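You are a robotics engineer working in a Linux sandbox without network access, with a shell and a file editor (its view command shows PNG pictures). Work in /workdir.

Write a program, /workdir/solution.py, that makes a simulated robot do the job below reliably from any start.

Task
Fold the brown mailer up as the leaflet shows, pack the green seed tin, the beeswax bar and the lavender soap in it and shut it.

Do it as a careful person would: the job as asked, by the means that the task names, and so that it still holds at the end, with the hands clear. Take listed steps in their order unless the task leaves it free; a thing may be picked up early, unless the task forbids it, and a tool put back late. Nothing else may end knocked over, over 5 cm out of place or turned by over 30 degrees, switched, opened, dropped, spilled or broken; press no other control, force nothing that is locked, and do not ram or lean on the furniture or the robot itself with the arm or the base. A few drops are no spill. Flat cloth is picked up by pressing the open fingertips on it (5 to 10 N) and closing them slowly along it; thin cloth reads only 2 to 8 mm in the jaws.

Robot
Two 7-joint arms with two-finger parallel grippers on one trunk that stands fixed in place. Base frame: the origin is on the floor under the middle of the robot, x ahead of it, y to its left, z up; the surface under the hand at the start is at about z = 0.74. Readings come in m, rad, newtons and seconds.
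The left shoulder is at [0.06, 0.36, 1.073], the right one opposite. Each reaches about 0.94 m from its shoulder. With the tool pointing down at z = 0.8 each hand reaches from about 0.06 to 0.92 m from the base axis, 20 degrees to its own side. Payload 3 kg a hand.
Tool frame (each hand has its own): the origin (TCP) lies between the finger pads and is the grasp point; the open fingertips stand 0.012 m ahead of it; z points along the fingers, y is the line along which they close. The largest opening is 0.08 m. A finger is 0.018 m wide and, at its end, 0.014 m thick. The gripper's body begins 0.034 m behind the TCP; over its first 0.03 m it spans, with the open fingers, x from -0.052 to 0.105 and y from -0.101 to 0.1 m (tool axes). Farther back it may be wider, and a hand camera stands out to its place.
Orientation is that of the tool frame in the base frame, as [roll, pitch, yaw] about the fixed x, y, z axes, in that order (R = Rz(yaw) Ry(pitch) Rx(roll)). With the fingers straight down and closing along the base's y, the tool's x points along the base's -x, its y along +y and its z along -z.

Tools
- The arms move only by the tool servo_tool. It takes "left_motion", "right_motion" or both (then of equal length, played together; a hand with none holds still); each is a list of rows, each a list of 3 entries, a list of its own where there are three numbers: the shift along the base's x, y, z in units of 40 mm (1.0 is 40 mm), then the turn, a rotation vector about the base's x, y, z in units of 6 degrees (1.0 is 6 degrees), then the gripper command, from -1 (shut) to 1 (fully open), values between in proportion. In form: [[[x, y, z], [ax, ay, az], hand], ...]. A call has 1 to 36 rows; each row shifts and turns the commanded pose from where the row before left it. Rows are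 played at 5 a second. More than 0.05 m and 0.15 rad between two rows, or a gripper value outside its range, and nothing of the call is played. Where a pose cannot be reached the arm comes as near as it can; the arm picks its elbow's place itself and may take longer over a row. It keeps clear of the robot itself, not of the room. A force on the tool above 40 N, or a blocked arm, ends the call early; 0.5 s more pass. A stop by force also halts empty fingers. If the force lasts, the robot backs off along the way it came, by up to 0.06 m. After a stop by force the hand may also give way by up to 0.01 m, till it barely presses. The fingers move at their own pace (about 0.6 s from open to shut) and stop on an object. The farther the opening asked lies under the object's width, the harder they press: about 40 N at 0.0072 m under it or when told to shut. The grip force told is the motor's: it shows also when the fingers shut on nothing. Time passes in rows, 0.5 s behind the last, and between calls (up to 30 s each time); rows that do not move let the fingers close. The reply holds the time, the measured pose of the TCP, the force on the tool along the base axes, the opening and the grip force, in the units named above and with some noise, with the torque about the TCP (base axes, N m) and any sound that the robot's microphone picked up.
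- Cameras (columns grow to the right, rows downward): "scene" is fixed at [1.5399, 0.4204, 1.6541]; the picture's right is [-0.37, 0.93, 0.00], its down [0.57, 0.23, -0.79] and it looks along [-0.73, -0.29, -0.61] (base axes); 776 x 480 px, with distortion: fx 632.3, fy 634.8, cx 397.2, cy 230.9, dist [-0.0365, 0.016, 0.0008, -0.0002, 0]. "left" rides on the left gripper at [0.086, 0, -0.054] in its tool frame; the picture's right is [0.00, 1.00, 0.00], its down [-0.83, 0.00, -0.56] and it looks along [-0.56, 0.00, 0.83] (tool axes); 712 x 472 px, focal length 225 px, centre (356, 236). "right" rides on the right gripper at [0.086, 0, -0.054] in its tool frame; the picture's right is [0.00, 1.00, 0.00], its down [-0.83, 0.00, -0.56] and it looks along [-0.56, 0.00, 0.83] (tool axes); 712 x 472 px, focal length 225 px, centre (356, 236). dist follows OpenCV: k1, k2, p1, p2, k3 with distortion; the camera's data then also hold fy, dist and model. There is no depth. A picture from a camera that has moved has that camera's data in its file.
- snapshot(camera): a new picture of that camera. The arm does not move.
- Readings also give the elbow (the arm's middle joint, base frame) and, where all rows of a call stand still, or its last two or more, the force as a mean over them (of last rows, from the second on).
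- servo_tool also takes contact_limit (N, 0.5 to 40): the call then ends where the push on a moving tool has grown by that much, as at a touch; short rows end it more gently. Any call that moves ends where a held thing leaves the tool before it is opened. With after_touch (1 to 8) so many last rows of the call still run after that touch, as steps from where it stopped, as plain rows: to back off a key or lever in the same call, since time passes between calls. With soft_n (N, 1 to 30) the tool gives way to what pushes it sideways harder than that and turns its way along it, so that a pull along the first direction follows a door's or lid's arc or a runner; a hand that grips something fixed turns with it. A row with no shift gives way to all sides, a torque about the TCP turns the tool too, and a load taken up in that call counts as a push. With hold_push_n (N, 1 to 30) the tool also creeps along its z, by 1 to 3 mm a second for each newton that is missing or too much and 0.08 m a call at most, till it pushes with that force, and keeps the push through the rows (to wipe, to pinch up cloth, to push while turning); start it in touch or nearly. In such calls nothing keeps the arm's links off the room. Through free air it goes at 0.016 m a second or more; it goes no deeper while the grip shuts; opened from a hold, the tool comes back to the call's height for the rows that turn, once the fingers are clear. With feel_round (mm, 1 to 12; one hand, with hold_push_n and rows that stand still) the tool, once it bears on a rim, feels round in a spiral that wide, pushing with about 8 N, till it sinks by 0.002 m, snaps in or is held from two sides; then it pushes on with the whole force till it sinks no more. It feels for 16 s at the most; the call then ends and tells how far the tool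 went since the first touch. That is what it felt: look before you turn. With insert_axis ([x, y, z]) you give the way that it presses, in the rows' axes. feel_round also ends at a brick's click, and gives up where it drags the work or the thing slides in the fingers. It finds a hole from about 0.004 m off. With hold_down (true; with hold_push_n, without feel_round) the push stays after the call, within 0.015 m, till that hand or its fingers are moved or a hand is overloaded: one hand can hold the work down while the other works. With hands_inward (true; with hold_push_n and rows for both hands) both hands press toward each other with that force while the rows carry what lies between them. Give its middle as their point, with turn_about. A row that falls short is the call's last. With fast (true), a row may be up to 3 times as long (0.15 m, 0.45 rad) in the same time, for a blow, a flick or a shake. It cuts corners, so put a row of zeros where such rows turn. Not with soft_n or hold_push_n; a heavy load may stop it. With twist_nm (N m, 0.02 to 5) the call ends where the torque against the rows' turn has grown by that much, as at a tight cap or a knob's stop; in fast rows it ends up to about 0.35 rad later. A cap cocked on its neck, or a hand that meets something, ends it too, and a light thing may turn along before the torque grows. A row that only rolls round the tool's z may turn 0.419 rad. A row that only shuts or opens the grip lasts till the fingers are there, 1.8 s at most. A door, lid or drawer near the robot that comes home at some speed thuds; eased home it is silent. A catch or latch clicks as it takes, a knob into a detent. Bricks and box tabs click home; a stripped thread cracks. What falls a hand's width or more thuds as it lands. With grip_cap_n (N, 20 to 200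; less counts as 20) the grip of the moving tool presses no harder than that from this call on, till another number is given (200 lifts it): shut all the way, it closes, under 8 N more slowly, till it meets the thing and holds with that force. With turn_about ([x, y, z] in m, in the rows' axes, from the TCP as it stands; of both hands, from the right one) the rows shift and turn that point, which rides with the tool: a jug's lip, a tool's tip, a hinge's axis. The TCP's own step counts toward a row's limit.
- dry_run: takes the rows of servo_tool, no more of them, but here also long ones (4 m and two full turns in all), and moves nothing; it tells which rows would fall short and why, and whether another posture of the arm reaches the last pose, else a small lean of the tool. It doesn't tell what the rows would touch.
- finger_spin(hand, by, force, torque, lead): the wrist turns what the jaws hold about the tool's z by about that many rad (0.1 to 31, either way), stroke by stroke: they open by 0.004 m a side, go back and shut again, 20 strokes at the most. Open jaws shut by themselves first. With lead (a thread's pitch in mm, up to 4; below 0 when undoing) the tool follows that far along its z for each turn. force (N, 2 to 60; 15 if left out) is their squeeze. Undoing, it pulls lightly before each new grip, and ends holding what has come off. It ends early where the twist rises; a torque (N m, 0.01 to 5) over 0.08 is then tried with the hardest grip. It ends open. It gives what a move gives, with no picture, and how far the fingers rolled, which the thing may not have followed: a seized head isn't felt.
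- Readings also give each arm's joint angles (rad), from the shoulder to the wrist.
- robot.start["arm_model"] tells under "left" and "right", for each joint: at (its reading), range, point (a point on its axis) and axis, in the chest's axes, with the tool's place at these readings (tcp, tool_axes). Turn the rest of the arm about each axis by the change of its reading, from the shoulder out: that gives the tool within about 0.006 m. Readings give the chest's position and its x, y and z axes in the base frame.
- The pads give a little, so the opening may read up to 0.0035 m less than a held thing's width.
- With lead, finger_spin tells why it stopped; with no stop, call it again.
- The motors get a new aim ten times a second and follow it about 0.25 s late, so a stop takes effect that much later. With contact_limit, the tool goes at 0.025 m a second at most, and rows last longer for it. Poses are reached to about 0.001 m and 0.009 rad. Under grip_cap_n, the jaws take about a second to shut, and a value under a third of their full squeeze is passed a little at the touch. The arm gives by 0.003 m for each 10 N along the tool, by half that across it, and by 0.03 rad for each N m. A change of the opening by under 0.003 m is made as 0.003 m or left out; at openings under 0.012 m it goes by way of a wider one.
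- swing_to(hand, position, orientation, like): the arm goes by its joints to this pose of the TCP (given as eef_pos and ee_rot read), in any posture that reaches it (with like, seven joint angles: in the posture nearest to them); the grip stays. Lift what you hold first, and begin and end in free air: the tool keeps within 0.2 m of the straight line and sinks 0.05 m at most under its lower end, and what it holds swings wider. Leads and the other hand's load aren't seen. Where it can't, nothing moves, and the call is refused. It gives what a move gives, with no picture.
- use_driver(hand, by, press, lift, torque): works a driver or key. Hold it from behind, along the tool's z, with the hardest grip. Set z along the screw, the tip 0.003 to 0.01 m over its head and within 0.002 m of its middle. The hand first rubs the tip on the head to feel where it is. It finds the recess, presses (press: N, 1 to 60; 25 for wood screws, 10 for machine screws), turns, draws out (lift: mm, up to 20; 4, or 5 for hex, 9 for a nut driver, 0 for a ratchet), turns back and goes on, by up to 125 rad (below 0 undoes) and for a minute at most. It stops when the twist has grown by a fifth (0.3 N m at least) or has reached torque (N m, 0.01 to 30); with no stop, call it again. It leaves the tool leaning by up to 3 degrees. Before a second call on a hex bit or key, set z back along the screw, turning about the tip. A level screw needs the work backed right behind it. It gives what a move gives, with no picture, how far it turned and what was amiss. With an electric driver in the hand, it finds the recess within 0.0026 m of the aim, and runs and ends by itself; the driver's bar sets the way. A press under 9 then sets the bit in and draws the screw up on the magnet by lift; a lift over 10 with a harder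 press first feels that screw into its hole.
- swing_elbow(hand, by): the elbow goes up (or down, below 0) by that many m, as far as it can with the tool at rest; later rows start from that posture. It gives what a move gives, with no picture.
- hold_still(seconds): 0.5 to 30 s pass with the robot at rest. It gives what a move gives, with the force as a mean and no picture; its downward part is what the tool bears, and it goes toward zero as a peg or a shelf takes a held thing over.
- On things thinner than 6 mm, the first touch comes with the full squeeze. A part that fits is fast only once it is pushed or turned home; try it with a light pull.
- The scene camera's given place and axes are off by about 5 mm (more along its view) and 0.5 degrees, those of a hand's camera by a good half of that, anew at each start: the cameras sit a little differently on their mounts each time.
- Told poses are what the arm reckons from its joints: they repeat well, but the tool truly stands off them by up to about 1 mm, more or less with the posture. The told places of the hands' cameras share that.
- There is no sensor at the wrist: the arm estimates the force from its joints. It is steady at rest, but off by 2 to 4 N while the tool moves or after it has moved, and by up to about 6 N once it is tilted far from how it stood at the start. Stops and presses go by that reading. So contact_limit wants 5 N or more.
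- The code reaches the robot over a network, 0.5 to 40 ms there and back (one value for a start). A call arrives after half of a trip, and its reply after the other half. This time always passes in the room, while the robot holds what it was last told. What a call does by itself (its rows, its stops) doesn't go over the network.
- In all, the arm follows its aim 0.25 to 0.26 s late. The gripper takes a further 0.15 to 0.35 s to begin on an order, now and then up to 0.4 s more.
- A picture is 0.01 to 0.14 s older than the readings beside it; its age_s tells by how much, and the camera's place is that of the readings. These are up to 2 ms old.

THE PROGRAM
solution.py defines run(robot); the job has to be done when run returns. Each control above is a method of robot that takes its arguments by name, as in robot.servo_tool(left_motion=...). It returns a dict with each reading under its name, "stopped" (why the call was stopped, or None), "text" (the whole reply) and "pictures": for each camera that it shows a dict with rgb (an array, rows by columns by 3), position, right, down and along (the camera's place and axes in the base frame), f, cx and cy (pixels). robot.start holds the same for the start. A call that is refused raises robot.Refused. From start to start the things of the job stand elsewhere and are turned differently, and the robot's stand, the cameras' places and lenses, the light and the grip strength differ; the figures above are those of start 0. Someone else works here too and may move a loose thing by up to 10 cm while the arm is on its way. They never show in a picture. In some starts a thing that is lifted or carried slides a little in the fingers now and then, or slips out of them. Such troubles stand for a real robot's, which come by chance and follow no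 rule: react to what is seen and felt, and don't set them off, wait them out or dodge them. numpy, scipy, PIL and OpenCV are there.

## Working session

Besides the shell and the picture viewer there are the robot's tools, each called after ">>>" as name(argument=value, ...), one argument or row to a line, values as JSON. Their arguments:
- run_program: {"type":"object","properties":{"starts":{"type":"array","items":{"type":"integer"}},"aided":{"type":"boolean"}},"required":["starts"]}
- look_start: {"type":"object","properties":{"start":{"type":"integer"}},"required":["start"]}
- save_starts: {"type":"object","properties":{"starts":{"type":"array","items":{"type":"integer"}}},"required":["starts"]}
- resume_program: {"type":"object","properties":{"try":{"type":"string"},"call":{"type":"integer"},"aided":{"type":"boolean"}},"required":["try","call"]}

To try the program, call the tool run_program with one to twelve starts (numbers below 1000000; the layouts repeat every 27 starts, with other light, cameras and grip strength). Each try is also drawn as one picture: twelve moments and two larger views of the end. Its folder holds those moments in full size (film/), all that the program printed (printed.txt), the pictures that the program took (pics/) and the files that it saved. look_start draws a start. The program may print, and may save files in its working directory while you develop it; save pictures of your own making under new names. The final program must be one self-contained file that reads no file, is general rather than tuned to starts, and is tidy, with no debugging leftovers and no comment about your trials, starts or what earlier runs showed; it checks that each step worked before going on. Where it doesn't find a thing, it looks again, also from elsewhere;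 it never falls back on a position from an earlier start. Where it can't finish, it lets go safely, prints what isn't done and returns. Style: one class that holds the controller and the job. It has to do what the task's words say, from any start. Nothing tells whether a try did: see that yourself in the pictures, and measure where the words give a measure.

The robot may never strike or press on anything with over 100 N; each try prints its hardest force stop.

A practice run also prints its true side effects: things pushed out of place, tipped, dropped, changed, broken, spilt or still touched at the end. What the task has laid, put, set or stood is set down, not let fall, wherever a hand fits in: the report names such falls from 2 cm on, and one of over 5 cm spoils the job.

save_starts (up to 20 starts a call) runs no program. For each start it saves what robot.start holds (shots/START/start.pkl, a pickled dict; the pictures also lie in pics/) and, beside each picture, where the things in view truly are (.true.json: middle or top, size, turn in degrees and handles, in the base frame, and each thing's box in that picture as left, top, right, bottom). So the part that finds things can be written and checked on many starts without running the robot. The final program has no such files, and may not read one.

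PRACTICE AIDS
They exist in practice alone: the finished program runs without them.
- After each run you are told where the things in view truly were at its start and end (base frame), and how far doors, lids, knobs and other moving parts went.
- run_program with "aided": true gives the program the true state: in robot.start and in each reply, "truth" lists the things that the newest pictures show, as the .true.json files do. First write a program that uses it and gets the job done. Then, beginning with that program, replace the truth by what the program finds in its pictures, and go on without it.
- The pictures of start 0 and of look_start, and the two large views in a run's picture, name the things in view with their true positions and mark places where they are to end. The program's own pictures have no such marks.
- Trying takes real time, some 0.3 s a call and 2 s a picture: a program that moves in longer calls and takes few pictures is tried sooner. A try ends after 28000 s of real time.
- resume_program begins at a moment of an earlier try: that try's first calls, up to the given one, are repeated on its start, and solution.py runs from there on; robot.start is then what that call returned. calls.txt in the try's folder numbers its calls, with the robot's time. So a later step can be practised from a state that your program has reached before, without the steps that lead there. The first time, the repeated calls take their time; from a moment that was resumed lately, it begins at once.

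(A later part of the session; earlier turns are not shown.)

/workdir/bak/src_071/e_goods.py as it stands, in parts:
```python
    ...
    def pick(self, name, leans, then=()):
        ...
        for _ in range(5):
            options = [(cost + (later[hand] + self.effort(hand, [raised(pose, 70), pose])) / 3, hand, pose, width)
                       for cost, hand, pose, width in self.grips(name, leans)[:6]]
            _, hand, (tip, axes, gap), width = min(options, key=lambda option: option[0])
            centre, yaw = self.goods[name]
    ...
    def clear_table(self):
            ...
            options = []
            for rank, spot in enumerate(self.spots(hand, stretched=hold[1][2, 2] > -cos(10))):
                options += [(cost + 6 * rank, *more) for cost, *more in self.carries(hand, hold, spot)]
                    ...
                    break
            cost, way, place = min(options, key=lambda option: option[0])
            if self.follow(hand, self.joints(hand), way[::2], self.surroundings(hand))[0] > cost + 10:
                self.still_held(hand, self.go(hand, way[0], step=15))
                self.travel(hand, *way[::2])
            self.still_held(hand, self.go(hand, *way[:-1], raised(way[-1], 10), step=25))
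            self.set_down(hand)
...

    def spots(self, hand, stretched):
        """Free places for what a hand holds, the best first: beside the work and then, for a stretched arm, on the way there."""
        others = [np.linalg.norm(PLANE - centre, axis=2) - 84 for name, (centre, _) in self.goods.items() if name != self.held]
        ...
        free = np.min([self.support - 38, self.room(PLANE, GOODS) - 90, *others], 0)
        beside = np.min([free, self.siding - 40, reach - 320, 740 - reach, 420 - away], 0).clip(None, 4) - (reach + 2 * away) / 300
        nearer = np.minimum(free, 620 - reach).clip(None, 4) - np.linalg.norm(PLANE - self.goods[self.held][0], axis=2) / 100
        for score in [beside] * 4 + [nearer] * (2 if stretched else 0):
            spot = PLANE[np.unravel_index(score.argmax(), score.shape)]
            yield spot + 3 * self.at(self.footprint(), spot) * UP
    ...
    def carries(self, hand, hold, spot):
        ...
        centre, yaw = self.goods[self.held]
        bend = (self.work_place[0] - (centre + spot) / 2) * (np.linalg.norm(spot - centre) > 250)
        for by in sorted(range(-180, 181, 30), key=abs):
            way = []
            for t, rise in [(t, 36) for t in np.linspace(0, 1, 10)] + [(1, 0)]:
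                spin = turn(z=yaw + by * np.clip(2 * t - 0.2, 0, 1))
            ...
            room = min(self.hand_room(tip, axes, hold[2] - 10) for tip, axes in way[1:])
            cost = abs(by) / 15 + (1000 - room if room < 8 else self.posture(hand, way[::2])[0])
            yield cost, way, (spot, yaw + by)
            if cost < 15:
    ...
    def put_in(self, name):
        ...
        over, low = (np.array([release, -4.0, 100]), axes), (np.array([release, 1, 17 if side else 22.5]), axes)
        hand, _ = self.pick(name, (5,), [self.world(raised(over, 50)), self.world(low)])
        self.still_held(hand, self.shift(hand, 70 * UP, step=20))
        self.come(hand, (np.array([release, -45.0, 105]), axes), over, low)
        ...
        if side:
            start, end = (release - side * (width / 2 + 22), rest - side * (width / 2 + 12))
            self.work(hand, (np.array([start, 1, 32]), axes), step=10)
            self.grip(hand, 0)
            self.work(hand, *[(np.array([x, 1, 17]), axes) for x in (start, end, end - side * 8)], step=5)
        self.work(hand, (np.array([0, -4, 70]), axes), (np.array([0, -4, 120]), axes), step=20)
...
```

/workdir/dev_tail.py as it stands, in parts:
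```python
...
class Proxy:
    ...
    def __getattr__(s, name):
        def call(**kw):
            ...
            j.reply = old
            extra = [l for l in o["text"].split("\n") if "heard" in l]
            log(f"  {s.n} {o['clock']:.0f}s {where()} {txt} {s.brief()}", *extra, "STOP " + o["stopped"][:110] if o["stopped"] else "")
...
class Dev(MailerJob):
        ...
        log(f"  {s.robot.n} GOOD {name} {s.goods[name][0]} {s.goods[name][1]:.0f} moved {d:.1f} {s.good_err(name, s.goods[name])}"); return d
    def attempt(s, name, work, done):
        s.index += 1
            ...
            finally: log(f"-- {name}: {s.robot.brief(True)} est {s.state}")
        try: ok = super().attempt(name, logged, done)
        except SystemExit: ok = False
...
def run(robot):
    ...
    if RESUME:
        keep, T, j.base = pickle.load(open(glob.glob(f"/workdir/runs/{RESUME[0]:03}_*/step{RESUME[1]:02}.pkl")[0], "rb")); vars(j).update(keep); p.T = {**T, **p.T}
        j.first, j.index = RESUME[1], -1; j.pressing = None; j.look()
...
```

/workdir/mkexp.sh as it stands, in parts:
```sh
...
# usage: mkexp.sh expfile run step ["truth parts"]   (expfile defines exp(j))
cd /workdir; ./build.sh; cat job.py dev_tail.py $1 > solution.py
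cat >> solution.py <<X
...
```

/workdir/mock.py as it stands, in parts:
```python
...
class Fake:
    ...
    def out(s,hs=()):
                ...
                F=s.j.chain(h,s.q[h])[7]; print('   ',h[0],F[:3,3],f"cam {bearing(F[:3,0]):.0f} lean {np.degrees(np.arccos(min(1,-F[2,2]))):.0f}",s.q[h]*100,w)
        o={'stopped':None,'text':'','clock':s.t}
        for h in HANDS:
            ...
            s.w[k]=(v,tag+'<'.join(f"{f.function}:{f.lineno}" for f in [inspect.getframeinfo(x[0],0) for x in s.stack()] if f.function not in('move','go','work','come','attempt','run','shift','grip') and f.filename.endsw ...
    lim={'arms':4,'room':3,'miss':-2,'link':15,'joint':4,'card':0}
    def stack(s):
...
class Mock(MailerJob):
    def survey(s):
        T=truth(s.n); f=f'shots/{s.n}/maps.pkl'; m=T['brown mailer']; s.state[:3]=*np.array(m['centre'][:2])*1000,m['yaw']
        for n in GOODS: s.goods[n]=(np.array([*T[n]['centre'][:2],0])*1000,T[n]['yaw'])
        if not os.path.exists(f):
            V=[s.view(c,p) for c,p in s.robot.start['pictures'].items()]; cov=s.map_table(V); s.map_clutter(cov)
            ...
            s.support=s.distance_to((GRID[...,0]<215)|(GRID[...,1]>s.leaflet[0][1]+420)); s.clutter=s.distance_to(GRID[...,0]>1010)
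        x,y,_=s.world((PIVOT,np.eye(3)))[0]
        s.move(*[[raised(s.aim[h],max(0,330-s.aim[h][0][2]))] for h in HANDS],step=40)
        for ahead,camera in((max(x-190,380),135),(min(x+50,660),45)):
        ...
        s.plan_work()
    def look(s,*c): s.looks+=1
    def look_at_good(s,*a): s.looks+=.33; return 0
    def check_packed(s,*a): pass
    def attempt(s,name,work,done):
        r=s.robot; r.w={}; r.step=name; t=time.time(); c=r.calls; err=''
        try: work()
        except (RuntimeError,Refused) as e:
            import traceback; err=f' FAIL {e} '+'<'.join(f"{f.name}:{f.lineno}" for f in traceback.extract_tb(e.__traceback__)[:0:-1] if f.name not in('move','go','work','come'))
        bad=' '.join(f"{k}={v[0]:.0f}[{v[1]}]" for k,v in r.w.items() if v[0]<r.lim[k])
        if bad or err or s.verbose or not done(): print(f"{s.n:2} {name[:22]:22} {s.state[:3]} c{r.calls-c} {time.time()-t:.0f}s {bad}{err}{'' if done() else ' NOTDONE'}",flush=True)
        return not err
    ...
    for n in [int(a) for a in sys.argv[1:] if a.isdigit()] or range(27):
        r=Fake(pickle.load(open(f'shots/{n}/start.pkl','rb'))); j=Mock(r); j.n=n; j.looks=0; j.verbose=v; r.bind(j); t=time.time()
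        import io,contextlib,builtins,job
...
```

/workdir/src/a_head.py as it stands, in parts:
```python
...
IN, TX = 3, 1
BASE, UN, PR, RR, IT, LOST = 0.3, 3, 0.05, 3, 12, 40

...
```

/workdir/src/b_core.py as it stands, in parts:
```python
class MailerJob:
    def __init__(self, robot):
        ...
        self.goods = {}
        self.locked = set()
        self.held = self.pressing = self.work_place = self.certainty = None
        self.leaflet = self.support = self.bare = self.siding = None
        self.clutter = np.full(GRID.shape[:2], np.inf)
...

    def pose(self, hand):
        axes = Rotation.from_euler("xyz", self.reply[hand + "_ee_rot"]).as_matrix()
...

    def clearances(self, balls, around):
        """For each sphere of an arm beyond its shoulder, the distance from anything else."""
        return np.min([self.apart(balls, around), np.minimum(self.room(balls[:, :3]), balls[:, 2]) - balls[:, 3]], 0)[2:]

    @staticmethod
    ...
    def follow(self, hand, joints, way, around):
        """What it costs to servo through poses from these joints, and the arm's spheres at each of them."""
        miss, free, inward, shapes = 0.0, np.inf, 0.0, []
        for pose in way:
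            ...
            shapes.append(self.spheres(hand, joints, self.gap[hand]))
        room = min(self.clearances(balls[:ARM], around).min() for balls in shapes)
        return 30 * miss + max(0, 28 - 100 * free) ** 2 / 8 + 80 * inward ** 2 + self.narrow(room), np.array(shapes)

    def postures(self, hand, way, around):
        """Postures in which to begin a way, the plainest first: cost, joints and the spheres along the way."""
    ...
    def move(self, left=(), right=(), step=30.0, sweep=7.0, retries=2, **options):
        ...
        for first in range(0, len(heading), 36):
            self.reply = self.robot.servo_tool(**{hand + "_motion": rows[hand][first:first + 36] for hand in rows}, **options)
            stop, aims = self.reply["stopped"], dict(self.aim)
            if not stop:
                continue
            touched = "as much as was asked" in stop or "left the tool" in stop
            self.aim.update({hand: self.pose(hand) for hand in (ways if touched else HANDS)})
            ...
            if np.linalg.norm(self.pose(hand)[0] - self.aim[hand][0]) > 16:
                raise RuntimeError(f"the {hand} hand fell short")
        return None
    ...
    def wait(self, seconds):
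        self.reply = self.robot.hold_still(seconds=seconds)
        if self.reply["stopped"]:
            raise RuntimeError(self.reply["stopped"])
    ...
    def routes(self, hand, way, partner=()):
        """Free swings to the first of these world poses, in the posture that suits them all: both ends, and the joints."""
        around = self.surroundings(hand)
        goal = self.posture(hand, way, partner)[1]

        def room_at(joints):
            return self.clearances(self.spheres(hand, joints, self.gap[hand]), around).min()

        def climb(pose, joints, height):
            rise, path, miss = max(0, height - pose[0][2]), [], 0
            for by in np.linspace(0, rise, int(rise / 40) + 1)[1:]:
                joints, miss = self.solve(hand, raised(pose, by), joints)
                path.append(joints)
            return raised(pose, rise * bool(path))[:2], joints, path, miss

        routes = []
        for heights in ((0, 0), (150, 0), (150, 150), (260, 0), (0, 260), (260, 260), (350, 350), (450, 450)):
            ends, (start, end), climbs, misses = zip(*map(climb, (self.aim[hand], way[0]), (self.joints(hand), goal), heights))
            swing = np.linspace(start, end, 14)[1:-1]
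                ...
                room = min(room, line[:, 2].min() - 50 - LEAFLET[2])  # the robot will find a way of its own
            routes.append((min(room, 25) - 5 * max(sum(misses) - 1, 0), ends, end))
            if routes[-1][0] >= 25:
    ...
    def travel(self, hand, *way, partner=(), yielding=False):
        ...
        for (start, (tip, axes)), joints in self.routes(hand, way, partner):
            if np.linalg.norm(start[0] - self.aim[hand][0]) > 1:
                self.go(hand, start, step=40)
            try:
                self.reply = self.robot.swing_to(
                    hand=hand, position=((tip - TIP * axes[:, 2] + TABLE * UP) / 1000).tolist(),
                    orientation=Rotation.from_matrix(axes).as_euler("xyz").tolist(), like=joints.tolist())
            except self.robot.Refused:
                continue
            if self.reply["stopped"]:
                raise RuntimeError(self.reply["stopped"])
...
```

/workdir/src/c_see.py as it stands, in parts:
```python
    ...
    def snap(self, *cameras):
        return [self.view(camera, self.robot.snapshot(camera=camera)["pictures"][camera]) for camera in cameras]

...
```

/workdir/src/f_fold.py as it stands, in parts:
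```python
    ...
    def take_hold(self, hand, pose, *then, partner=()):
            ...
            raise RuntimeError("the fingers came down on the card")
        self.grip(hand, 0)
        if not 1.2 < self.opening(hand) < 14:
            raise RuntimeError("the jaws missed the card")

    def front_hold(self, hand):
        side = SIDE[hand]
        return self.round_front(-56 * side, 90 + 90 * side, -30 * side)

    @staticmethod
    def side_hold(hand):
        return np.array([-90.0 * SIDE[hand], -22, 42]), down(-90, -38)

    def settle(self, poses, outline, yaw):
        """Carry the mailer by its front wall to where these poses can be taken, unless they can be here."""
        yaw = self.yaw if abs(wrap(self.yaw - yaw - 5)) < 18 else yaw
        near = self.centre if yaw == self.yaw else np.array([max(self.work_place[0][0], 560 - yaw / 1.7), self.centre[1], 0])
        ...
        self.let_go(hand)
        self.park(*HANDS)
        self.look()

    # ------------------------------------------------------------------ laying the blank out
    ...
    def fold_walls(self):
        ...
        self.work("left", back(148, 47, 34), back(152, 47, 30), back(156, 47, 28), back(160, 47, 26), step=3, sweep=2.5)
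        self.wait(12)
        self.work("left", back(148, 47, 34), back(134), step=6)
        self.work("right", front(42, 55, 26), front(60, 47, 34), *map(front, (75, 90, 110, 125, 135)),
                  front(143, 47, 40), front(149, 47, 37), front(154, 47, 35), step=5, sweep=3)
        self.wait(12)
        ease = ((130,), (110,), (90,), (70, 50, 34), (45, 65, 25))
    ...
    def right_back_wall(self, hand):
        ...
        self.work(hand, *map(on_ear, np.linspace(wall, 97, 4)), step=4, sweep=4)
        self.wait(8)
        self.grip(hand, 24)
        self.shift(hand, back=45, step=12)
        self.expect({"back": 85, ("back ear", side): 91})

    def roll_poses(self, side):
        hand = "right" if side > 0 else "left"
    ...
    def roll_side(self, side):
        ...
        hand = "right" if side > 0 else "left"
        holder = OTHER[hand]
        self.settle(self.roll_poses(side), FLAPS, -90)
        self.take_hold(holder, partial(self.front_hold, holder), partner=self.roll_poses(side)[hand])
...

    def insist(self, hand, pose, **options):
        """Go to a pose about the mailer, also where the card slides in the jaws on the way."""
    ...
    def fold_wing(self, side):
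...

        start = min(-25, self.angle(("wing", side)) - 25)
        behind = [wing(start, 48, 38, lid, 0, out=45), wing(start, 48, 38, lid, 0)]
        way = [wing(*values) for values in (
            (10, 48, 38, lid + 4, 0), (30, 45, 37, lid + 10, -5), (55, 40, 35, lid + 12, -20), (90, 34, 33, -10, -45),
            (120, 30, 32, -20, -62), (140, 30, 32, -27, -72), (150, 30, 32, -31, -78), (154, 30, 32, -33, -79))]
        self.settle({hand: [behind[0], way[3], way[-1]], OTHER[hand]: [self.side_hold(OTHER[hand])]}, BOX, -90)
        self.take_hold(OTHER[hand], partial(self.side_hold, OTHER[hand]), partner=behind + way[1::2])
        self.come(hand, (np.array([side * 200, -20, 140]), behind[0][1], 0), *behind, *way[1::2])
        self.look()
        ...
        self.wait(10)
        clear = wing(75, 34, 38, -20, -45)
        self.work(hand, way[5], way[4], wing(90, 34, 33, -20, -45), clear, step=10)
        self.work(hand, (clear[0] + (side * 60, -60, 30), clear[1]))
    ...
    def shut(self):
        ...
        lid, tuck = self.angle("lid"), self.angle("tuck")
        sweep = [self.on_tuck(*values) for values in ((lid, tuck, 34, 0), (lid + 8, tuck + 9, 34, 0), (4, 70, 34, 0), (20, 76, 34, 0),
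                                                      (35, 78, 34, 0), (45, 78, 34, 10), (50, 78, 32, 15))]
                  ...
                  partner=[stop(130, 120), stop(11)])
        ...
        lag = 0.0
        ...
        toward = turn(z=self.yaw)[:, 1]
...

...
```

```bash
cd /workdir && cp -r src bak/src_072 && cat > /tmp/e1.py <<'E'
import sys; sys.path.insert(0,'/workdir')
from ed import *
# ---- core
edit('src/a_head.py',
("BASE, UN, PR, RR, IT, LOST = 0.3, 3, 0.05, 3, 12, 40","BASE, UN, PR, RR, IT, LOST = 0.3, 3, 0.05, 3, 12, 52"))
edit('src/b_core.py',
("        self.locked = set()\n","        self.locked = set()\n        self.clicks = 0\n"),
('''    def pose(self, hand):''','''    def heed(self, reply):
        """Count the clicks that the robot has heard, and keep the readings of a reply that has any."""
        self.clicks += bool(re.search("heard:.*click", reply["text"]))
        if "left_eef_pos" in reply:
            self.reply = reply
        return reply

    def pose(self, hand):'''),
('''        """For each sphere of an arm beyond its shoulder, the distance from anything else."""
        return np.min([self.apart(balls, around), np.minimum(self.room(balls[:, :3]), balls[:, 2]) - balls[:, 3]], 0)[2:]
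''','''        """How far an arm, beyond its shoulder, is from anything else, and its forearm from folding onto it."""
        others = np.minimum(self.apart(balls, around), np.minimum(self.room(balls[:, :3]), balls[:, 2]) - balls[:, 3])
        return min(others[2:].min(), 2 * (self.apart(balls[10:15], balls[:3]).min() - 48))
'''),
("def clearances(","def clearance("),
("room = min(self.clearances(balls[:ARM], around).min() for balls in shapes)","room = min(self.clearance(balls[:ARM], around) for balls in shapes)"),
("return self.clearances(self.spheres(hand, joints, self.gap[hand]), around).min()","return self.clearance(self.spheres(hand, joints, self.gap[hand]), around)"),
('''            self.reply = self.robot.servo_tool(**{hand + "_motion": rows[hand][first:first + 36] for hand in rows}, **options)
            stop, aims = self.reply["stopped"], dict(self.aim)
            if not stop:
                continue
''','''            self.heed(self.robot.servo_tool(**{hand + "_motion": rows[hand][first:first + 36] for hand in rows}, **options))
            stop, aims = self.reply["stopped"], dict(self.aim)
            if not stop and "out of reach" in self.reply["text"]:
                self.aim.update({hand: self.pose(hand) for hand in ways})
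                if max(np.linalg.norm(self.aim[hand][0] - aims[hand][0]) for hand in ways) > 6:
                    raise ValueError("a pose is out of reach")
                break
            if not stop:
                continue
'''),
('''raise RuntimeError(f"the {hand} hand fell short")''','''raise RuntimeError(f"the {hand} hand is held back")'''),
('''        self.reply = self.robot.hold_still(seconds=seconds)
        if self.reply["stopped"]:''','''        if self.heed(self.robot.hold_still(seconds=seconds))["stopped"]:'''),
('''            if np.linalg.norm(start[0] - self.aim[hand][0]) > 1:
                self.go(hand, start, step=40)
            try:
                self.reply = self.robot.swing_to(
                    hand=hand, position=((tip - TIP * axes[:, 2] + TABLE * UP) / 1000).tolist(),
                    orientation=Rotation.from_matrix(axes).as_euler("xyz").tolist(), like=joints.tolist())
            except self.robot.Refused:
                continue
''','''            try:
                if np.linalg.norm(start[0] - self.aim[hand][0]) > 1:
                    self.go(hand, start, step=40)
                self.heed(self.robot.swing_to(hand=hand, position=((tip - TIP * axes[:, 2] + TABLE * UP) / 1000).tolist(),
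                                              orientation=Rotation.from_matrix(axes).as_euler("xyz").tolist(), like=joints.tolist()))
            except (ValueError, self.robot.Refused):
                continue
'''))
edit('src/c_see.py',('self.robot.snapshot(camera=camera)["pictures"]','self.heed(self.robot.snapshot(camera=camera))["pictures"]'))
# ---- goods
edit('src/e_goods.py',
('''            if self.follow(hand, self.joints(hand), way[::2], self.surroundings(hand))[0] > cost + 10:
                self.still_held(hand, self.go(hand, way[0], step=15))
                self.travel(hand, *way[::2])
''',''),
("            cost, way, place = min(options","            _, way, place = min(options"),
("        bend = (self.work_place[0]","        around = self.surroundings(hand)\n        bend = (self.work_place[0]"),
("self.posture(hand, way[::2])[0])","self.follow(hand, self.joints(hand), way, around)[0])"))
# ---- folds
edit('src/f_fold.py',
('''        self.wait(12)
        self.work("left", back(148, 47, 34), back(134), step=6)
        self.work("right", front(42, 55, 26), front(60, 47, 34), *map(front, (75, 90, 110, 125, 135)),
                  front(143, 47, 40), front(149, 47, 37), front(154, 47, 35), step=5, sweep=3)
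''','''        self.wait(8)
        self.work("right", front(42, 55, 26), front(60, 47, 34), *map(front, (75, 90, 105, 120)), step=5, sweep=3)
        self.move([self.world(back(*values)) for values in ((152, 47, 32), (144, 47, 38), (136,))],
                  [self.world(front(*values)) for values in ((128,), (136,), (143, 47, 40))], step=5, sweep=3)
        self.work("right", front(149, 47, 37), front(153, 47, 35), step=5, sweep=3)
'''),
('''        holder = OTHER[hand]
        self.settle(self.roll_poses(side)''','''        holder, clicks = OTHER[hand], self.clicks
        self.settle(self.roll_poses(side)'''))
between('src/f_fold.py','        self.grip(hand, 0)\n        self.work(hand, (np.array([side * 88, 0, 70])','    def insist','''        self.grip(hand, 0)
        square = {(part, side): 90 for part in ("outer", "top", "inner", "front ear", "back ear")}
        self.expect({**square, "front": 89, "back": 89})
        self.let_go(holder)
        self.work(hand, (np.array([side * 88, 0, 68]), upright), step=10)
        for z in (53, 49.5, 46.5):
            self.work(hand, (np.array([side * 88, 0, z]), upright), step=1.5)
            if self.clicks > clicks:
                self.locked.update(square)
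                break
        self.work(hand, (np.array([side * 88, 0, 62]), upright), (np.array([side * 88, 0, 100]), upright), step=12)
        self.park(*HANDS)
        self.look(("outer", side))

''')
between('src/f_fold.py','        start = min(-25, self.angle(("wing", side)) - 25)','        self.settle({hand: [behind[0]','''        start = min(-25, self.angle(("wing", side)) - 25)
        behind = [wing(start, 48, 38, lid, 0, out=45), wing(start, 48, 38, lid, 0)]
        # A flat wing draws the lid forward at first; one that has been bent before only pushes it back.
        drawn = (4, 10, 12, 12, 2, -5, -9, -11) if self.angle(("wing", side)) < 45 else (0, 0, 0, 0, -6, -12, -17, -20)
        way = [wing(angle, height, radius, lid + by, swivel) for by, (angle, height, radius, swivel) in zip(drawn, (
            (10, 48, 38, 0), (30, 45, 37, -5), (55, 40, 35, -20), (90, 34, 33, -45),
            (120, 30, 32, -62), (140, 30, 32, -72), (150, 30, 32, -78), (155, 30, 32, -79)))]
''')
edit('src/f_fold.py',
("clear = wing(75, 34, 38, -20, -45)","clear = wing(75, 34, 38, lid + 2, -45)"),
("wing(90, 34, 33, -20, -45), clear","wing(90, 34, 33, lid + 2, -45), clear"),
('''        sweep = [self.on_tuck(*values) for values in ((lid, tuck, 34, 0), (lid + 8, tuck + 9, 34, 0), (4, 70, 34, 0), (20, 76, 34, 0),
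                                                      (35, 78, 34, 0), (45, 78, 34, 10), (50, 78, 32, 15))]
''','''        farther = [values for values in ((4, 70, 34, 0), (20, 76, 34, 0), (35, 78, 34, 0), (45, 78, 34, 10)) if values[0] > lid + 12]
        sweep = [self.on_tuck(*values) for values in ((lid, tuck, 34, 0), (lid + 8, tuck + 9, 34, 0), *farther, (50, 78, 32, 15))]
'''),
('''        lag = 0.0
''','''        afresh = ((48, 50, 26, 10, 6), (48, 50, 34, 5, 6), (50, 62, 34, 5), (50, 78, 32, 15))
        self.work("right", *[self.on_tuck(*values) for values in afresh], step=5)
        lag = 0.0
'''),
('''            lag = give["left"][1] - give["right"][1]
''','''            lag = give["left"][1] - give["right"][1]
            if lag > 14:
                raise RuntimeError("the tuck flap does not give")
'''),
('''        self.park(*HANDS)
        self.look("lid")
''','''        self.park(*HANDS)
        self.look("lid", "tuck")
'''))
between('src/f_fold.py','    def steps(self):',None,'''    def steps(self):
        """The job in the leaflet's order: what each step is, how it is done, how to tell that it is, and the creases it works."""
        def laid_out():
            return abs(wrap(self.yaw - self.work_place[1])) < 9 and np.linalg.norm(self.centre - self.work_place[0]) < 25

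        def within(low, high, *creases):
            return lambda: all(low < self.angle(crease) < high for crease in creases)

        yield "finding the things", self.survey, lambda: self.siding is not None, ()
        yield "making room", self.clear_table, lambda: not self.in_the_way(), ()
        yield "laying the blank out", self.lay_out, laid_out, ()
        yield "raising the front wall", self.fold_front, within(68, 100, "front"), ("front",)
        yield "creasing the back wall", self.crease_back, within(28, 100, "back"), ("front", "back")
        yield "standing both walls up", self.fold_walls, within(79, 100, "front", "back"), ("front", "back", "lid")
        for side in (1, -1):
            ears = ("back ear", side), ("front ear", side)
            yield "folding the ears in", partial(self.fold_ears, side), within(84, 125, *ears), ("back", *ears)
        for side in (-1, 1):
            flap = ("outer", side), ("top", side), ("inner", side)
            yield "locking a side wall", partial(self.roll_side, side), partial(self.locked.issuperset, flap), ("back", *flap)
        for side in (1, -1):
            yield "folding a wing", partial(self.fold_wing, side), within(86, 115, ("wing", side)), ("lid", ("wing", side))
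        yield "folding the tuck flap", self.fold_tuck, within(35, 90, "tuck"), ("lid", "tuck")
        for name in PLACES:
            yield "packing the " + name, partial(self.pack, name), lambda name=name: name not in self.goods, ()
        yield "shutting the lid", self.shut, lambda: self.angle("lid") > 86 and self.angle("tuck") > 72, ("lid", "tuck")
''')
between('src/g_main.py','    def recover','    def run(self)','''    def recover(self, creases):
        """After a mishap, put down what is held, get both hands clear and look afresh."""
        if self.reply["stopped"]:
            self.aim = {hand: self.pose(hand) for hand in HANDS}
        self.pressing = None
        self.move(*[[self.pose(hand)] for hand in HANDS], step=4)
        low = sorted((hand for hand in HANDS if self.aim[hand][0][2] < 200), key=lambda hand: -self.aim[hand][0][2])
        for hand in low:
            with contextlib.suppress(ValueError):
                if self.held and self.opening(hand) > 25 and self.gap[hand] == 0:
                    self.set_down(hand)
                else:
                    self.let_go(hand, max(self.gap[hand], self.opening(hand) + 16 * (self.opening(hand) > 1)), 80)
        if self.siding is None:
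            return
        with contextlib.suppress(ValueError):
            self.move(**{hand: [raised(self.aim[hand], 130 * (hand in low))] for hand in HANDS})
        self.park(*HANDS)
        self.look(*creases)
        if self.held:
            self.goods[self.held], self.held = self.seek_good(self.held, self.snap("scene", *HANDS)), None

    def attempt(self, name, work, done, creases):
        """Do a step until it is seen to be done; whatever goes wrong, get clear before the next try."""
        for _ in range(4):
            for action in [work] + [partial(self.recover, creases)] * 3:
                try:
                    action()
                    break
                except Exception as trouble:
                    print(f"{name}: {trouble}")
            if done():
                return True
        return False

''')
# ---- harness
edit('dev_tail.py',("def attempt(s, name, work, done):","def attempt(s, name, work, done, creases):"),("super().attempt(name, logged, done)","super().attempt(name, logged, done, creases)"),
('if "heard" in l]','if "heard" in l or "out of reach" in l]'),
('glob.glob(f"/workdir/runs/{RESUME[0]:03}_*/step{RESUME[1]:02}.pkl")[0]','f"/workdir/runs/{RESUME[0]}/step{RESUME[1]:02}.pkl"'),
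('    def attempt(s, name','''    def recover(s, creases):
        try: super().recover(creases)
        except Exception as e: log("TROUBLE in recover", repr(e)[:200], "<".join(f"{f.name}:{f.lineno}" for f in traceback.extract_tb(e.__traceback__)[:0:-1])); raise
    def attempt(s, name'''))
edit('mock.py',("def attempt(s,name,work,done):","def attempt(s,name,work,done,creases):"),
("        o={'stopped':None,'text':'','clock':s.t}","        o={'stopped':None,'text':'heard: click','clock':s.t}"))
E
python3 /tmp/e1.py && ./build.sh && cat t6.py && grep -n "snapshot" exp_*.py lib.py | head -5 && time ./mall.sh
```

```text
"""t6.py run[,run] [n..] [K=v] [stress=mm] : tracker on dumped looks"""
from rp import *
stress=0; show=0; every=1; CR=None
for a in sys.argv[2:]:
    if '=' in a:
        k,v=a.split('='); globals()[k]=eval(v); setattr(job,k,eval(v))
ns=[int(a) for a in sys.argv[2:] if '=' not in a]; rows=[]; rng=np.random.default_rng(0)
for run in sys.argv[1].split(','):
    E=[]; S=[]; bad=0; t=time.time()
    for n in ns or dumps(run,'look')[::every]:
        j=at(run,n,'look'); d=j.dump; cr=d['creases']; true=d['true']
        if len(cr)>10 or CR is not None: cr=CR or (("front","back","lid") if true[3]>20 else ()); j.state[3:]=np.where([c in cr for c in CREASES],j.state[3:],true[3:])
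        else: j.state[3:]=np.where((np.abs(j.state[3:]-true[3:])>20)&[c not in cr for c in CREASES],true[3:],j.state[3:])
        if np.abs(j.state-true)[:2].max()>100: j.state[:3]=true[:3]
        if stress: a=rng.uniform(0,360); j.state[:3]=true[:3]+(stress*cos(a),stress*sin(a),rng.uniform(-25,25))
        start=j.state.copy()
        try: j.track(j.views,cr); lost=''
        except RuntimeError: lost='LOST'
        e=j.state-true; est=j.state.copy(); j.state=true.copy(); ts=j.agreement(j.views,0.8)[0]; j.state=est
        false=max([f[0] for f in j.fits if np.abs(f[1]-true)[:3].max()>10],default=-99); good=max([f[0] for f in j.fits if np.abs(f[1]-true)[:3].max()<=10],default=-99); S.append((good,false))
        w=lost or np.abs(e[:3]).max()>3 or max([abs(e[3+CREASES.index(c)]) for c in cr],default=0)>6; bad+=bool(w)
        if not w: E.append(e[:3])
        if w or ns or good-false<40: print(run[4:],n,f"{d['where'][9:40]:24.24} t{d['T']['brown mailer']['tilt']:.0f} {lost} ERR {fmt(e):40} |was {fmt(start-true,8):25} | {ts:.0f}",[round(f[0]) for f in j.fits],flush=True)
        if show: rows.append(np.hstack([crop(j,v,p['rgb'],[(true,(0,255,0)),(est,(255,0,0))]) for v,(c,p) in zip(j.views,j.pics)]))
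    S=np.array(S); print(run,'n',len(S),'bad',bad,'rms',np.sqrt(np.mean(np.square(E),0)).round(2) if E else '','good min/med',S[:,0].min().round(),np.median(S[:,0]).round(),'false max',np.sort(S[:,1])[-3:].round(),f'{time.time()-t:.0f}s')
if rows: cv2.imwrite('pics/o.png',np.vstack(rows))
lib.py:90:    def snap(s,c): return s.take(s.r.snapshot(camera=c))['pictures'][c]
 0 laying the blank out   [559. -25.   0.] c29 2s joint=0[r1 travel:508<lay_out:1268] miss=-118[travel:508<lay_out:1268]
 2 laying the blank out   [567.  75.   0.] c28 2s arms=-16[Lbulge-Rbulge push_round:1316<lay_out:1275]
 3 folding a wing         [613.  47. -90.] c31 1s joint=3[r5 fold_wing:1576]
 4 folding a wing         [668.  58. -90.] c16 1s joint=3[l5 fold_wing:1576]
 9 folding a wing         [613.  35. -90.] c31 1s joint=1[r5 fold_wing:1576]
11 packing the green seed [649. 197. -90.] c18 0s room=-36[put_in:1098<pack:1072] joint=0[r4 put_in:1095<pack:1072] miss=-288[put_in:1098<pack:1072] FAIL the right hand is held back shift:437<put_in:1098<pack:1
13 folding a wing         [613.  52. -90.] c31 2s joint=4[r5 fold_wing:1576]
14 folding a wing         [613.  42. -90.] c19 1s joint=2[r5 fold_wing:1576]
15 folding a wing         [ 613.  211. -100.] c19 1s joint=0[r6 fold_wing:1580]
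18 folding a wing         [613.  37. -90.] c31 1s joint=1[r5 fold_wing:1576]
21 folding a wing         [613.  -0. -90.] c31 1s joint=0[r5 fold_wing:1576]
25 making room            [589. 232.  22.] c22 2s  FAIL no free way for the left hand travel:521<travel:523<pick:986<clear_table:1026 NOTDONE
26 making room            [545. 109. 176.] c11 2s  FAIL no free way for the right hand travel:521<travel:523<park:536<pick:985<clear_table:1026 NOTDONE
real	3m4.165s
user	5m22.819s
sys	0m0.583s
```

```bash
cd /workdir && sed -i 's/except (RuntimeError,Refused) as e:/except (RuntimeError,ValueError,Refused) as e:/' mock.py && (python3 mock.py -tmaking 25 | cut -c1-170 | tail -14; python3 mock.py -tmaking 26 | cut -c1-170 | tail -12; python3 mock.py -tlaying 0 | cut -c1-170 | head -14) > /tmp/a.txt & cd /workdir; (python3 mock.py '-tpacking the green' 11 | cut -c1-170 | head -24; python3 mock.py -tlaying 2 | cut -c1-170 | head -30) > /tmp/b.txt; wait; cat /tmp/a.txt /tmp/b.txt
```

```text
    l [303. 145.  65.] cam -139 lean 15 [ 57.   3.  15. 286.  75.  38.  72.] set_down:1015<clear_table:1034
    l [876. 278.  78.] cam 3 lean 15 [  12.  106.   -2.  111.   -4.   71. -295.] travel:509<pick:986<clear_table:1026
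    l [876. 278.  78.] cam 3 lean 15 [  12.  106.   -2.  111.   -4.   71. -295.] travel:517<pick:986<clear_table:1026
    l [876. 278.  32.] cam 3 lean 15 [  12.  115.   -2.  106.   -4.   67. -295.] pick:989<clear_table:1026
    l [876. 278.   8.] cam 3 lean 15 [  12.  121.   -2.  102.   -4.   66. -295.] pick:990<clear_table:1026
    l [876. 278.   8.] cam 3 lean 15 [  12.  121.   -2.  102.   -4.   66. -295.] pick:992<clear_table:1026
    l [876. 278.  20.] cam 3 lean 15 [  12.  118.   -2.  104.   -4.   66. -295.] pick:993<clear_table:1026
    l [289.  57.  18.] cam -27 lean 15 [ 128.   38.  -21.  285.   25.  -30. -277.] clear_table:1033
    l [289.  57.   5.] cam -27 lean 15 [ 125.   43.  -18.  283.   23.  -33. -275.] set_down:1013<clear_table:1034
    l [289.  57.   5.] cam -27 lean 15 [ 125.   43.  -18.  283.   23.  -33. -275.] set_down:1014<clear_table:1034
    l [289.  57.  65.] cam -27 lean 15 [ 166.   20.  -53.  289.   47.  -14. -294.] set_down:1015<clear_table:1034
    r [ 420. -480.  400.] cam -110 lean 0 [ -32.  -57.    0.  241.    0.  130. -154.] travel:509<travel:522<pick:986<clear_table:1026
25 making room            [589. 232.  22.] c22 2s  FAIL no free way for the left hand travel:521<travel:523<pick:986<clear_table:1026 NOTDONE
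25 == calls 25 looks 3 robot 48s cpu 3s
    r [874. -45.  79.] cam 23 lean 36 [  47.  117.  -14.  108.   34.   28. -339.] travel:509<pick:986<clear_table:1026
    r [875. -45.  33.] cam 23 lean 36 [  46.  129.  -13.   98.   34.   26. -338.] pick:989<clear_table:1026
    r [875. -45.   9.] cam 23 lean 36 [  45.  137.  -13.   90.   34.   26. -338.] pick:990<clear_table:1026
    r [875. -45.   9.] cam 23 lean 36 [  45.  137.  -13.   90.   34.   26. -338.] pick:992<clear_table:1026
    r [875. -45.  21.] cam 23 lean 36 [  45.  133.  -13.   94.   34.   26. -338.] pick:993<clear_table:1026
    r [359. -66.  19.] cam -7 lean 36 [ 192.   75.  -60.  265.   94.  -28. -249.] clear_table:1033
    r [359. -66.   7.] cam -7 lean 36 [ 186.   78.  -55.  264.   92.  -32. -247.] set_down:1013<clear_table:1034
    r [359. -66.   7.] cam -7 lean 36 [ 186.   78.  -55.  264.   92.  -32. -247.] set_down:1014<clear_table:1034
    r [359. -66.  67.] cam -7 lean 36 [ 220.   71.  -87.  271.  103.  -12. -258.] set_down:1015<clear_table:1034
    l [420. 480. 400.] cam 110 lean 0 [ -32.  -57.    0.  241.    0.  130. -154.] travel:509<travel:522<park:536<pick:985<clear_table:1026
26 making room            [545. 109. 176.] c11 3s  FAIL no free way for the right hand travel:521<travel:523<park:536<pick:985<clear_table:1026 NOTDONE
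26 == calls 14 looks 1 robot 32s cpu 3s
    l [520. 187. 315.] cam 111 lean 18 [ -64.  -31.   85.  232.   63.  106. -135.] travel:509<park:536<lay_out:1266
    r [287.  -6. 450.] cam 7 lean 36 [ 276.  162. -225.  243.  100.  141. -305.] travel:508<lay_out:1268
    r [634. -50. 450.] cam -90 lean 8 [  42.   26.    5.  141.   11.  141. -112.] travel:509<lay_out:1268
    r [634. -50.  73.] cam -90 lean 8 [  42.   63.    6.  186.   16.   60. -123.] travel:517<lay_out:1268
    r [634. -50.   9.] cam -90 lean 8 [  42.   76.    7.  182.   16.   50. -125.] lay_out:1271
    r [634. -50.   2.] cam -90 lean 8 [  42.   78.    7.  181.   16.   49. -125.] press:452<lay_out:1272
    r [634. -50.  -1.] cam -90 lean 8 [  42.   79.    7.  181.   16.   49. -125.] press:452<lay_out:1272
    r [549.  35.  -1.] cam -90 lean 8 [  60.   73.    7.  193.   17.   40. -107.] lay_out:1277
    l [413. 153.  51.] cam 90 lean 0 [  53.   22.   -0.  268.    0.   24. -104.] travel:509<push_round:1315<lay_out:1275
    l [413. 153.  51.] cam 90 lean 0 [  53.   22.   -0.  268.    0.   24. -104.] travel:517<push_round:1315<lay_out:1275
    l [515. 237.  91.] cam 90 lean 0 [  25.   21.    1.  250.   -1.   43. -130.] push_round:1316<lay_out:1275
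    l [517. 208.  51.] cam 90 lean 0 [-15.  38.  41. 243. -41.  39. -95.] travel:509<push_round:1315<lay_out:1275
    l [647. 202.  91.] cam 90 lean 0 [ -16.   55.   43.  199.  -36.   67. -107.] push_round:1316<lay_out:1275
    r [549.  35.  50.] cam -90 lean 8 [  61.   62.    6.  197.   16.   48. -106.] lift_off:459<lay_out:1264
    l [520. 397. 315.] cam 111 lean 18 [ -19.  -22.   -0.  232.   34.  112. -158.] travel:509<park:536<pick:985<put_in:1082<pack:1072
    r [256.  -2. 260.] cam 61 lean 5 [ 107.  -30.    0.  253.    0.   99. -314.] travel:509<pick:986<put_in:1082<pack:1072
    r [256.  -2.  77.] cam 61 lean 5 [ 107.   14.    0.  264.    0.   45. -314.] travel:517<pick:986<put_in:1082<pack:1072
    r [256.  -3.  31.] cam 61 lean 5 [ 107.   29.    0.  262.    0.   32. -314.] pick:989<put_in:1082<pack:1072
    r [256.  -2.   7.] cam 61 lean 5 [ 107.   37.    0.  260.    0.   26. -314.] pick:990<put_in:1082<pack:1072
    r [256.  -2.   7.] cam 61 lean 5 [ 107.   37.    0.  260.    0.   26. -314.] pick:992<put_in:1082<pack:1072
    r [256.  -3.  19.] cam 61 lean 5 [ 107.   33.    0.  261.    0.   29. -314.] pick:993<put_in:1082<pack:1072
    r [256.  -2.  89.] cam 61 lean 5 [ 107.   11.    0.  264.    0.   48. -314.] put_in:1083<pack:1072
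    r [604. 167. 105.] cam -180 lean 5 [ 80.  87.  -2. 132.  -6.  89.  82.] travel:509<put_in:1084<pack:1072
    r [650. 167.  37.] cam -180 lean 5 [ 75. 114.  -2. 100.  -5.  93.  77.] put_in:1086<pack:1072
    r [650. 167.  17.] cam -180 lean 5 [ 75. 119.  -2.  98.  -5.  92.  77.] put_in:1087<pack:1072
    r [650. 167.  17.] cam -180 lean 5 [ 75. 119.  -2.  98.  -5.  92.  77.] put_in:1088<pack:1072
    r [650. 167.  32.] cam -180 lean 5 [ 75. 115.  -2. 100.  -5.  93.  77.] put_in:1089<pack:1072
    r [647. 208.  32.] cam -180 lean 5 [ 79. 148.  -5.  39.  -1. 120.  80.] put_in:1092<pack:1072
    r [647. 208.  32.] cam -180 lean 5 [ 80. 148.  -6.  39.  -0. 120.  79.] put_in:1093<pack:1072
    r [650. 193.  17.] cam -180 lean 5 [ 78. 159.  -6.  22.  -0. 126.  78.] put_in:1094<pack:1072
    r [643. 194. 109.] cam 180 lean 4 [ 78. 153.  -6.  10.  -0. 147.  78.] put_in:1095<pack:1072
    r [516.  74. -45.] cam 172 lean 37 [ 79. 173.  -6.  10.  -1. 196.  80.] put_in:1098<pack:1072
11 packing the green seed [649. 197. -90.] c18 0s room=-36[put_in:1098<pack:1072] joint=0[r4 put_in:1095<pack:1072] miss=-288[put_in:1098<pack:1072] FAIL the right hand i
11 == calls 373 looks 52 robot 902s cpu 14s
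    l [481. 309. 315.] cam 111 lean 18 [   2.  -37.   -2.  248.   35.  105. -140.] travel:509<park:536<lay_out:1266
    r [537.  72.  73.] cam -90 lean 8 [ 66.  60.   6. 192.  14.  53. -98.] travel:509<lay_out:1268
    r [537.  72.  73.] cam -90 lean 8 [ 66.  60.   6. 192.  14.  53. -98.] travel:517<lay_out:1268
    r [537.  72.   9.] cam -90 lean 8 [ 66.  74.   7. 188.  15.  44. -99.] lay_out:1271
    r [537.  72.   2.] cam -90 lean 8 [ 66.  76.   7. 188.  15.  43. -99.] press:452<lay_out:1272
    r [537.  72.  -1.] cam -90 lean 8 [ 66.  76.   7. 187.  15.  42. -99.] press:452<lay_out:1272
    r [563. 116.  -1.] cam -90 lean 8 [ 70.  87.   5. 165.  13.  53. -95.] lay_out:1277
    l [413. 239.  51.] cam 90 lean 0 [  33.   16.   -0.  279.    0.   19. -124.] travel:509<push_round:1315<lay_out:1275
    l [413. 239.  51.] cam 90 lean 0 [  33.   16.   -0.  279.    0.   19. -124.] travel:517<push_round:1315<lay_out:1275
    l [521. 333.  91.] cam 90 lean 0 [   4.   19.    2.  253.   -1.   42. -151.] push_round:1316<lay_out:1275
    l [405. 208.  51.] cam 90 lean 0 [  20.   17.   18.  278.  -15.   20. -105.] travel:509<push_round:1315<lay_out:1275
    l [598. 303.  41.] cam 90 lean 0 [ -10.   49.   19.  223.  -21.   44. -132.] push_round:1316<lay_out:1275
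    l [600. 319.  91.] cam 90 lean 0 [ -16.   37.   23.  225.  -16.   54. -138.] push_round:1316<lay_out:1275
    r [543. 111.  -1.] cam -90 lean 8 [ 71.  83.   5. 174.  14.  48. -94.] lay_out:1277
    l [576. 300.  51.] cam 60 lean 0 [ -85.   68.   90.  225.  -94.   66. -134.] travel:509<push_round:1315<lay_out:1275
    l [734. 212.  91.] cam 60 lean 0 [ -47.   96.   87.  158.  -84.  101. -143.] push_round:1316<lay_out:1275
    r [542. 111.  50.] cam -90 lean 8 [ 71.  71.   5. 178.  13.  55. -93.] lift_off:459<lay_out:1264
    r [566.  88.   9.] cam -90 lean 8 [ 66.  81.   5. 174.  14.  51. -99.] lay_out:1271
    r [565.  88.   2.] cam -90 lean 8 [ 66.  82.   5. 173.  14.  50. -99.] press:452<lay_out:1272
    r [565.  88.  -1.] cam -90 lean 8 [ 66.  83.   5. 173.  14.  49. -99.] press:452<lay_out:1272
    r [559. 113.  -1.] cam -90 lean 8 [ 70.  86.   5. 168.  14.  52. -95.] lay_out:1277
    l [734. 212. 260.] cam 60 lean 0 [ -54.   76.  103.  150.  -67.  126. -152.] travel:508<push_round:1315<lay_out:1275
    l [381. 227. 260.] cam 120 lean 0 [ -39.  -76.   78.  274.   58.  107. -112.] travel:509<push_round:1315<lay_out:1275
    l [381. 227.  51.] cam 120 lean 0 [-181.  -19.  237.  283.   67.   22. -113.] travel:517<push_round:1315<lay_out:1275
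    l [449. 326.  91.] cam 120 lean 0 [-184.  -12.  200.  275.   31.   36. -118.] push_round:1316<lay_out:1275
    r [559. 113.  60.] cam -90 lean 8 [ 70.  73.   4. 172.  13.  60. -94.] lift_off:459<lay_out:1281
    l [507. 275. 315.] cam 111 lean 18 [   8.  -28.   -1.  241.   37.  102. -134.] travel:509<park:536<lay_out:1282
    r [ 507. -125.  315.] cam -111 lean 18 [ -51.  -28.   86.  231.   61.  100. -121.] travel:509<park:536<lay_out:1282
 2 laying the blank out   [567.  75.   0.] c28 2s arms=-16[Lbulge-Rbulge push_round:1316<lay_out:1275]
 2 == calls 456 looks 63 robot 1060s cpu 16s
```

```bash
cd /workdir && cat > /tmp/e2.py <<'E'
import sys; sys.path.insert(0,'/workdir')
from ed import *
between('src/b_core.py','        miss, free, inward, shapes = 0.0','    def postures','''        path, misses = [], []
        for pose in way:
            joints, miss = self.solve(hand, pose, joints, 15)
            path.append(joints)
            misses.append(miss)
        path, shapes = np.array(path), np.array([self.spheres(hand, joints, self.gap[hand]) for joints in path])
        free, inward, stretch = np.abs(path[:, None] - self.limits).min(), max(0, -path[:, 2].min()), max(0, 1.05 - path[:, 3].min())
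        room = min(self.clearance(balls[:ARM], around) for balls in shapes)
        return 30 * max(misses) + max(0, 28 - 100 * free) ** 2 / 8 + 80 * inward ** 2 + 500 * stretch ** 2 + self.narrow(room), shapes

''')
between('src/b_core.py','        def climb(pose, joints, height):','        routes = []','''        def climb(pose, joints, height):
            rise, path, strain = max(0, height - pose[0][2]), [joints], 0
            for by in np.linspace(0, rise, int(rise / 20) + 1)[1:]:
                joints, miss = self.solve(hand, raised(pose, by), joints)
                strain = max(strain, miss, 60 * (np.abs(joints - path[-1]).max() - 0.14))
                path.append(joints)
            return raised(pose, rise * (len(path) > 1))[:2], joints, path[:0:-2], strain

''')
edit('src/b_core.py',("climbs, misses = zip","climbs, strains = zip"),("max(sum(misses) - 1, 0)","max(sum(strains) - 1, 0)"))
edit('src/e_goods.py',
('''            options = [(cost + (later[hand] + self.effort(hand, [raised(pose, 70), pose])) / 3, hand, pose, width)
                       for cost, hand, pose, width in self.grips(name, leans)[:6]]
''','''            grips = self.grips(name, leans)
            options = [(cost + (later[hand] + self.effort(hand, [raised(pose, 70), pose])) / 3, hand, pose, width)
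                       for side in HANDS for cost, hand, pose, width in [grip for grip in grips if grip[1] == side][:4]]
'''),
("self.spots(hand, stretched=hold[1][2, 2] > -cos(10))","self.spots(hand, lean=np.degrees(np.arccos(min(1, -hold[1][2, 2]))))"),
("def spots(self, hand, stretched):","def spots(self, hand, lean):"),
("beside the work and then, for a stretched arm, on the way there.","beside the work and then, for a leaning hand, on the way there."),
("reach - 320, 740 - reach","reach - 330 - 9 * lean, 740 - reach"),
("np.minimum(free, 620 - reach)","np.minimum(free, 690 - reach)"),
('''        for score in [beside] * 4 + [nearer] * (2 if stretched else 0):
''','''        for score in [beside] * 4 + [nearer] * 2:
            if score is beside and lean > 10 and score.max() < -5 or score is nearer and lean < 10:
                continue
'''),
("[(t, 36) for t in np.linspace(0, 1, 10)] + [(1, 0)]","[(t, 36) for t in np.linspace(0, 1, 10)] + [(1, 0), (1, 60)]"),
("yield cost, way, (spot, yaw + by)","yield cost, way[:-1], (spot, yaw + by)"),
('''        hand, _ = self.pick(name, (5,), [self.world(raised(over, 50)), self.world(low)])
''','''        start, end = (release - side * (width / 2 + 22), rest - side * (width / 2 + 12))
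        slide = [(np.array([x, 1, 17]), axes) for x in (start, end, end - side * 8)]
        hand, _ = self.pick(name, (5,), [self.world(pose) for pose in (raised(over, 50), low, *slide[:2])])
'''),
('''            start, end = (release - side * (width / 2 + 22), rest - side * (width / 2 + 12))
            self.work(hand, (np.array([start, 1, 32]), axes), step=10)
''','''            self.work(hand, raised(slide[0], 15), step=10)
'''),
("self.work(hand, *[(np.array([x, 1, 17]), axes) for x in (start, end, end - side * 8)], step=5)","self.work(hand, *slide, step=5)"))
# random variants in the mock: layout + 27*k
edit('mock.py',
("        for n in GOODS: s.goods[n]=(np.array([*T[n]['centre'][:2],0])*1000,T[n]['yaw'])\n","        for n in GOODS: s.goods[n]=(np.array([*T[n]['centre'][:2],0])*1000,T[n]['yaw'])\n"),
("        x,y,_=s.world((PIVOT,np.eye(3)))[0]\n","""        if s.var:
            g=np.random.default_rng(s.var); s.lid=g.uniform(-31,-17); st=s.state.copy()
            for _ in range(200):
                s.state[:3]=st[:3]+(*g.uniform(-25,25,2),g.uniform(-12,12))
                if s.room(s.card_points()).min()>4: break
            else: s.state[:]=st
            name=list(GOODS)[g.integers(3)]; c0,y0=s.goods[name]; D=s.distance_to(s.footprint())
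            for _ in range(200):
                a=g.uniform(0,360); c=c0+g.uniform(30,100)*np.array([cos(a),sin(a),0])
                if min(s.at(D,c),s.room(c,[name]),s.at(s.support,c))>42 and min(np.linalg.norm(c[:2]-SHOULDER[h][:2]) for h in HANDS)<max(840,min(np.linalg.norm(c0[:2]-SHOULDER[h][:2]) for h in HANDS)): s.goods[name]=c,y0+g.uniform(-30,30); break
        x,y,_=s.world((PIVOT,np.eye(3)))[0]
"""),
("    def look(s,*c): s.looks+=1\n","    def look(s,*c):\n        s.looks+=1\n        if s.var and c==('front','back','lid'): s.expect({'lid':s.lid})\n"),
("f\"{s.n:2} {name[:22]:22}","f\"{s.var or s.n:2} {name[:22]:22}"),
("open(f'shots/{n}/start.pkl','rb'))); j=Mock(r); j.n=n;","open(f'shots/{n%27}/start.pkl','rb'))); j=Mock(r); j.n=n%27; j.var=n*(n>26);"),
("'joint':4,","'joint':-1,"))
E
python3 /tmp/e2.py && cat > mall.sh <<'E'
#!/bin/bash
# mall.sh [first [last]]
cd /workdir; ./build.sh; a=${1:-0}; b=${2:-26}
python3 mock.py $(seq $a 2 $b) > /tmp/m1.txt 2>&1 & python3 mock.py $(seq $((a+1)) 2 $b) > /tmp/m2.txt 2>&1; wait; cat /tmp/m1.txt /tmp/m2.txt | grep -v ' == ' | sort -n -s -k1,1 | cut -c1-250
E
time ./mall.sh 0 53
```

```text
 1 folding a wing         [613.  61. -90.] c16 1s  FAIL no free way for the left hand travel:524<park:539<fold_wing:1590
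 3 folding a wing         [613.  47. -90.] c16 1s  FAIL no free way for the left hand travel:524<park:539<fold_wing:1590
 6 folding a wing         [613.  59. -90.] c16 1s  FAIL no free way for the left hand travel:524<park:539<fold_wing:1590
 9 folding a wing         [613.  35. -90.] c16 2s  FAIL no free way for the left hand travel:524<park:539<fold_wing:1590
13 folding a wing         [613.  52. -90.] c16 1s  FAIL no free way for the left hand travel:524<park:539<fold_wing:1590
14 folding a wing         [613.  42. -90.] c16 2s  FAIL no free way for the left hand travel:524<park:539<fold_wing:1590
18 folding a wing         [613.  37. -90.] c16 1s  FAIL no free way for the left hand travel:524<park:539<fold_wing:1590
19 packing the beeswax ba [613. 110. -90.] c15 0s room=-1[pick:994<put_in:1090<pack:1078]
20 folding a wing         [613.  57. -90.] c16 1s  FAIL no free way for the left hand travel:524<park:539<fold_wing:1590
25 creasing the back wall [387. 221.   0.] c13 2s  FAIL no free way for the left hand travel:524<travel:526<pin:1333<crease_back:1377 NOTDONE
32 folding a wing         [613.  24. -90.] c16 1s  FAIL no free way for the left hand travel:524<park:539<fold_wing:1590
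36 folding a wing         [613.  31. -90.] c16 1s  FAIL no free way for the left hand travel:524<park:539<fold_wing:1590
40 folding a wing         [613.  49. -90.] c16 1s  FAIL no free way for the left hand travel:524<park:539<fold_wing:1590
41 folding a wing         [613.  37. -90.] c16 1s  FAIL no free way for the left hand travel:524<park:539<fold_wing:1590
46 packing the beeswax ba [613.  65. -90.] c15 0s room=-1[pick:994<put_in:1090<pack:1078]
50 making room            [595. -94. 140.] c53 5s room=-3[clear_table:1037]
52 creasing the back wall [383. 221.   0.] c13 2s  FAIL no free way for the left hand travel:524<travel:526<pin:1333<crease_back:1377 NOTDONE
real	7m55.102s
user	14m9.417s
sys	0m1.474s
```

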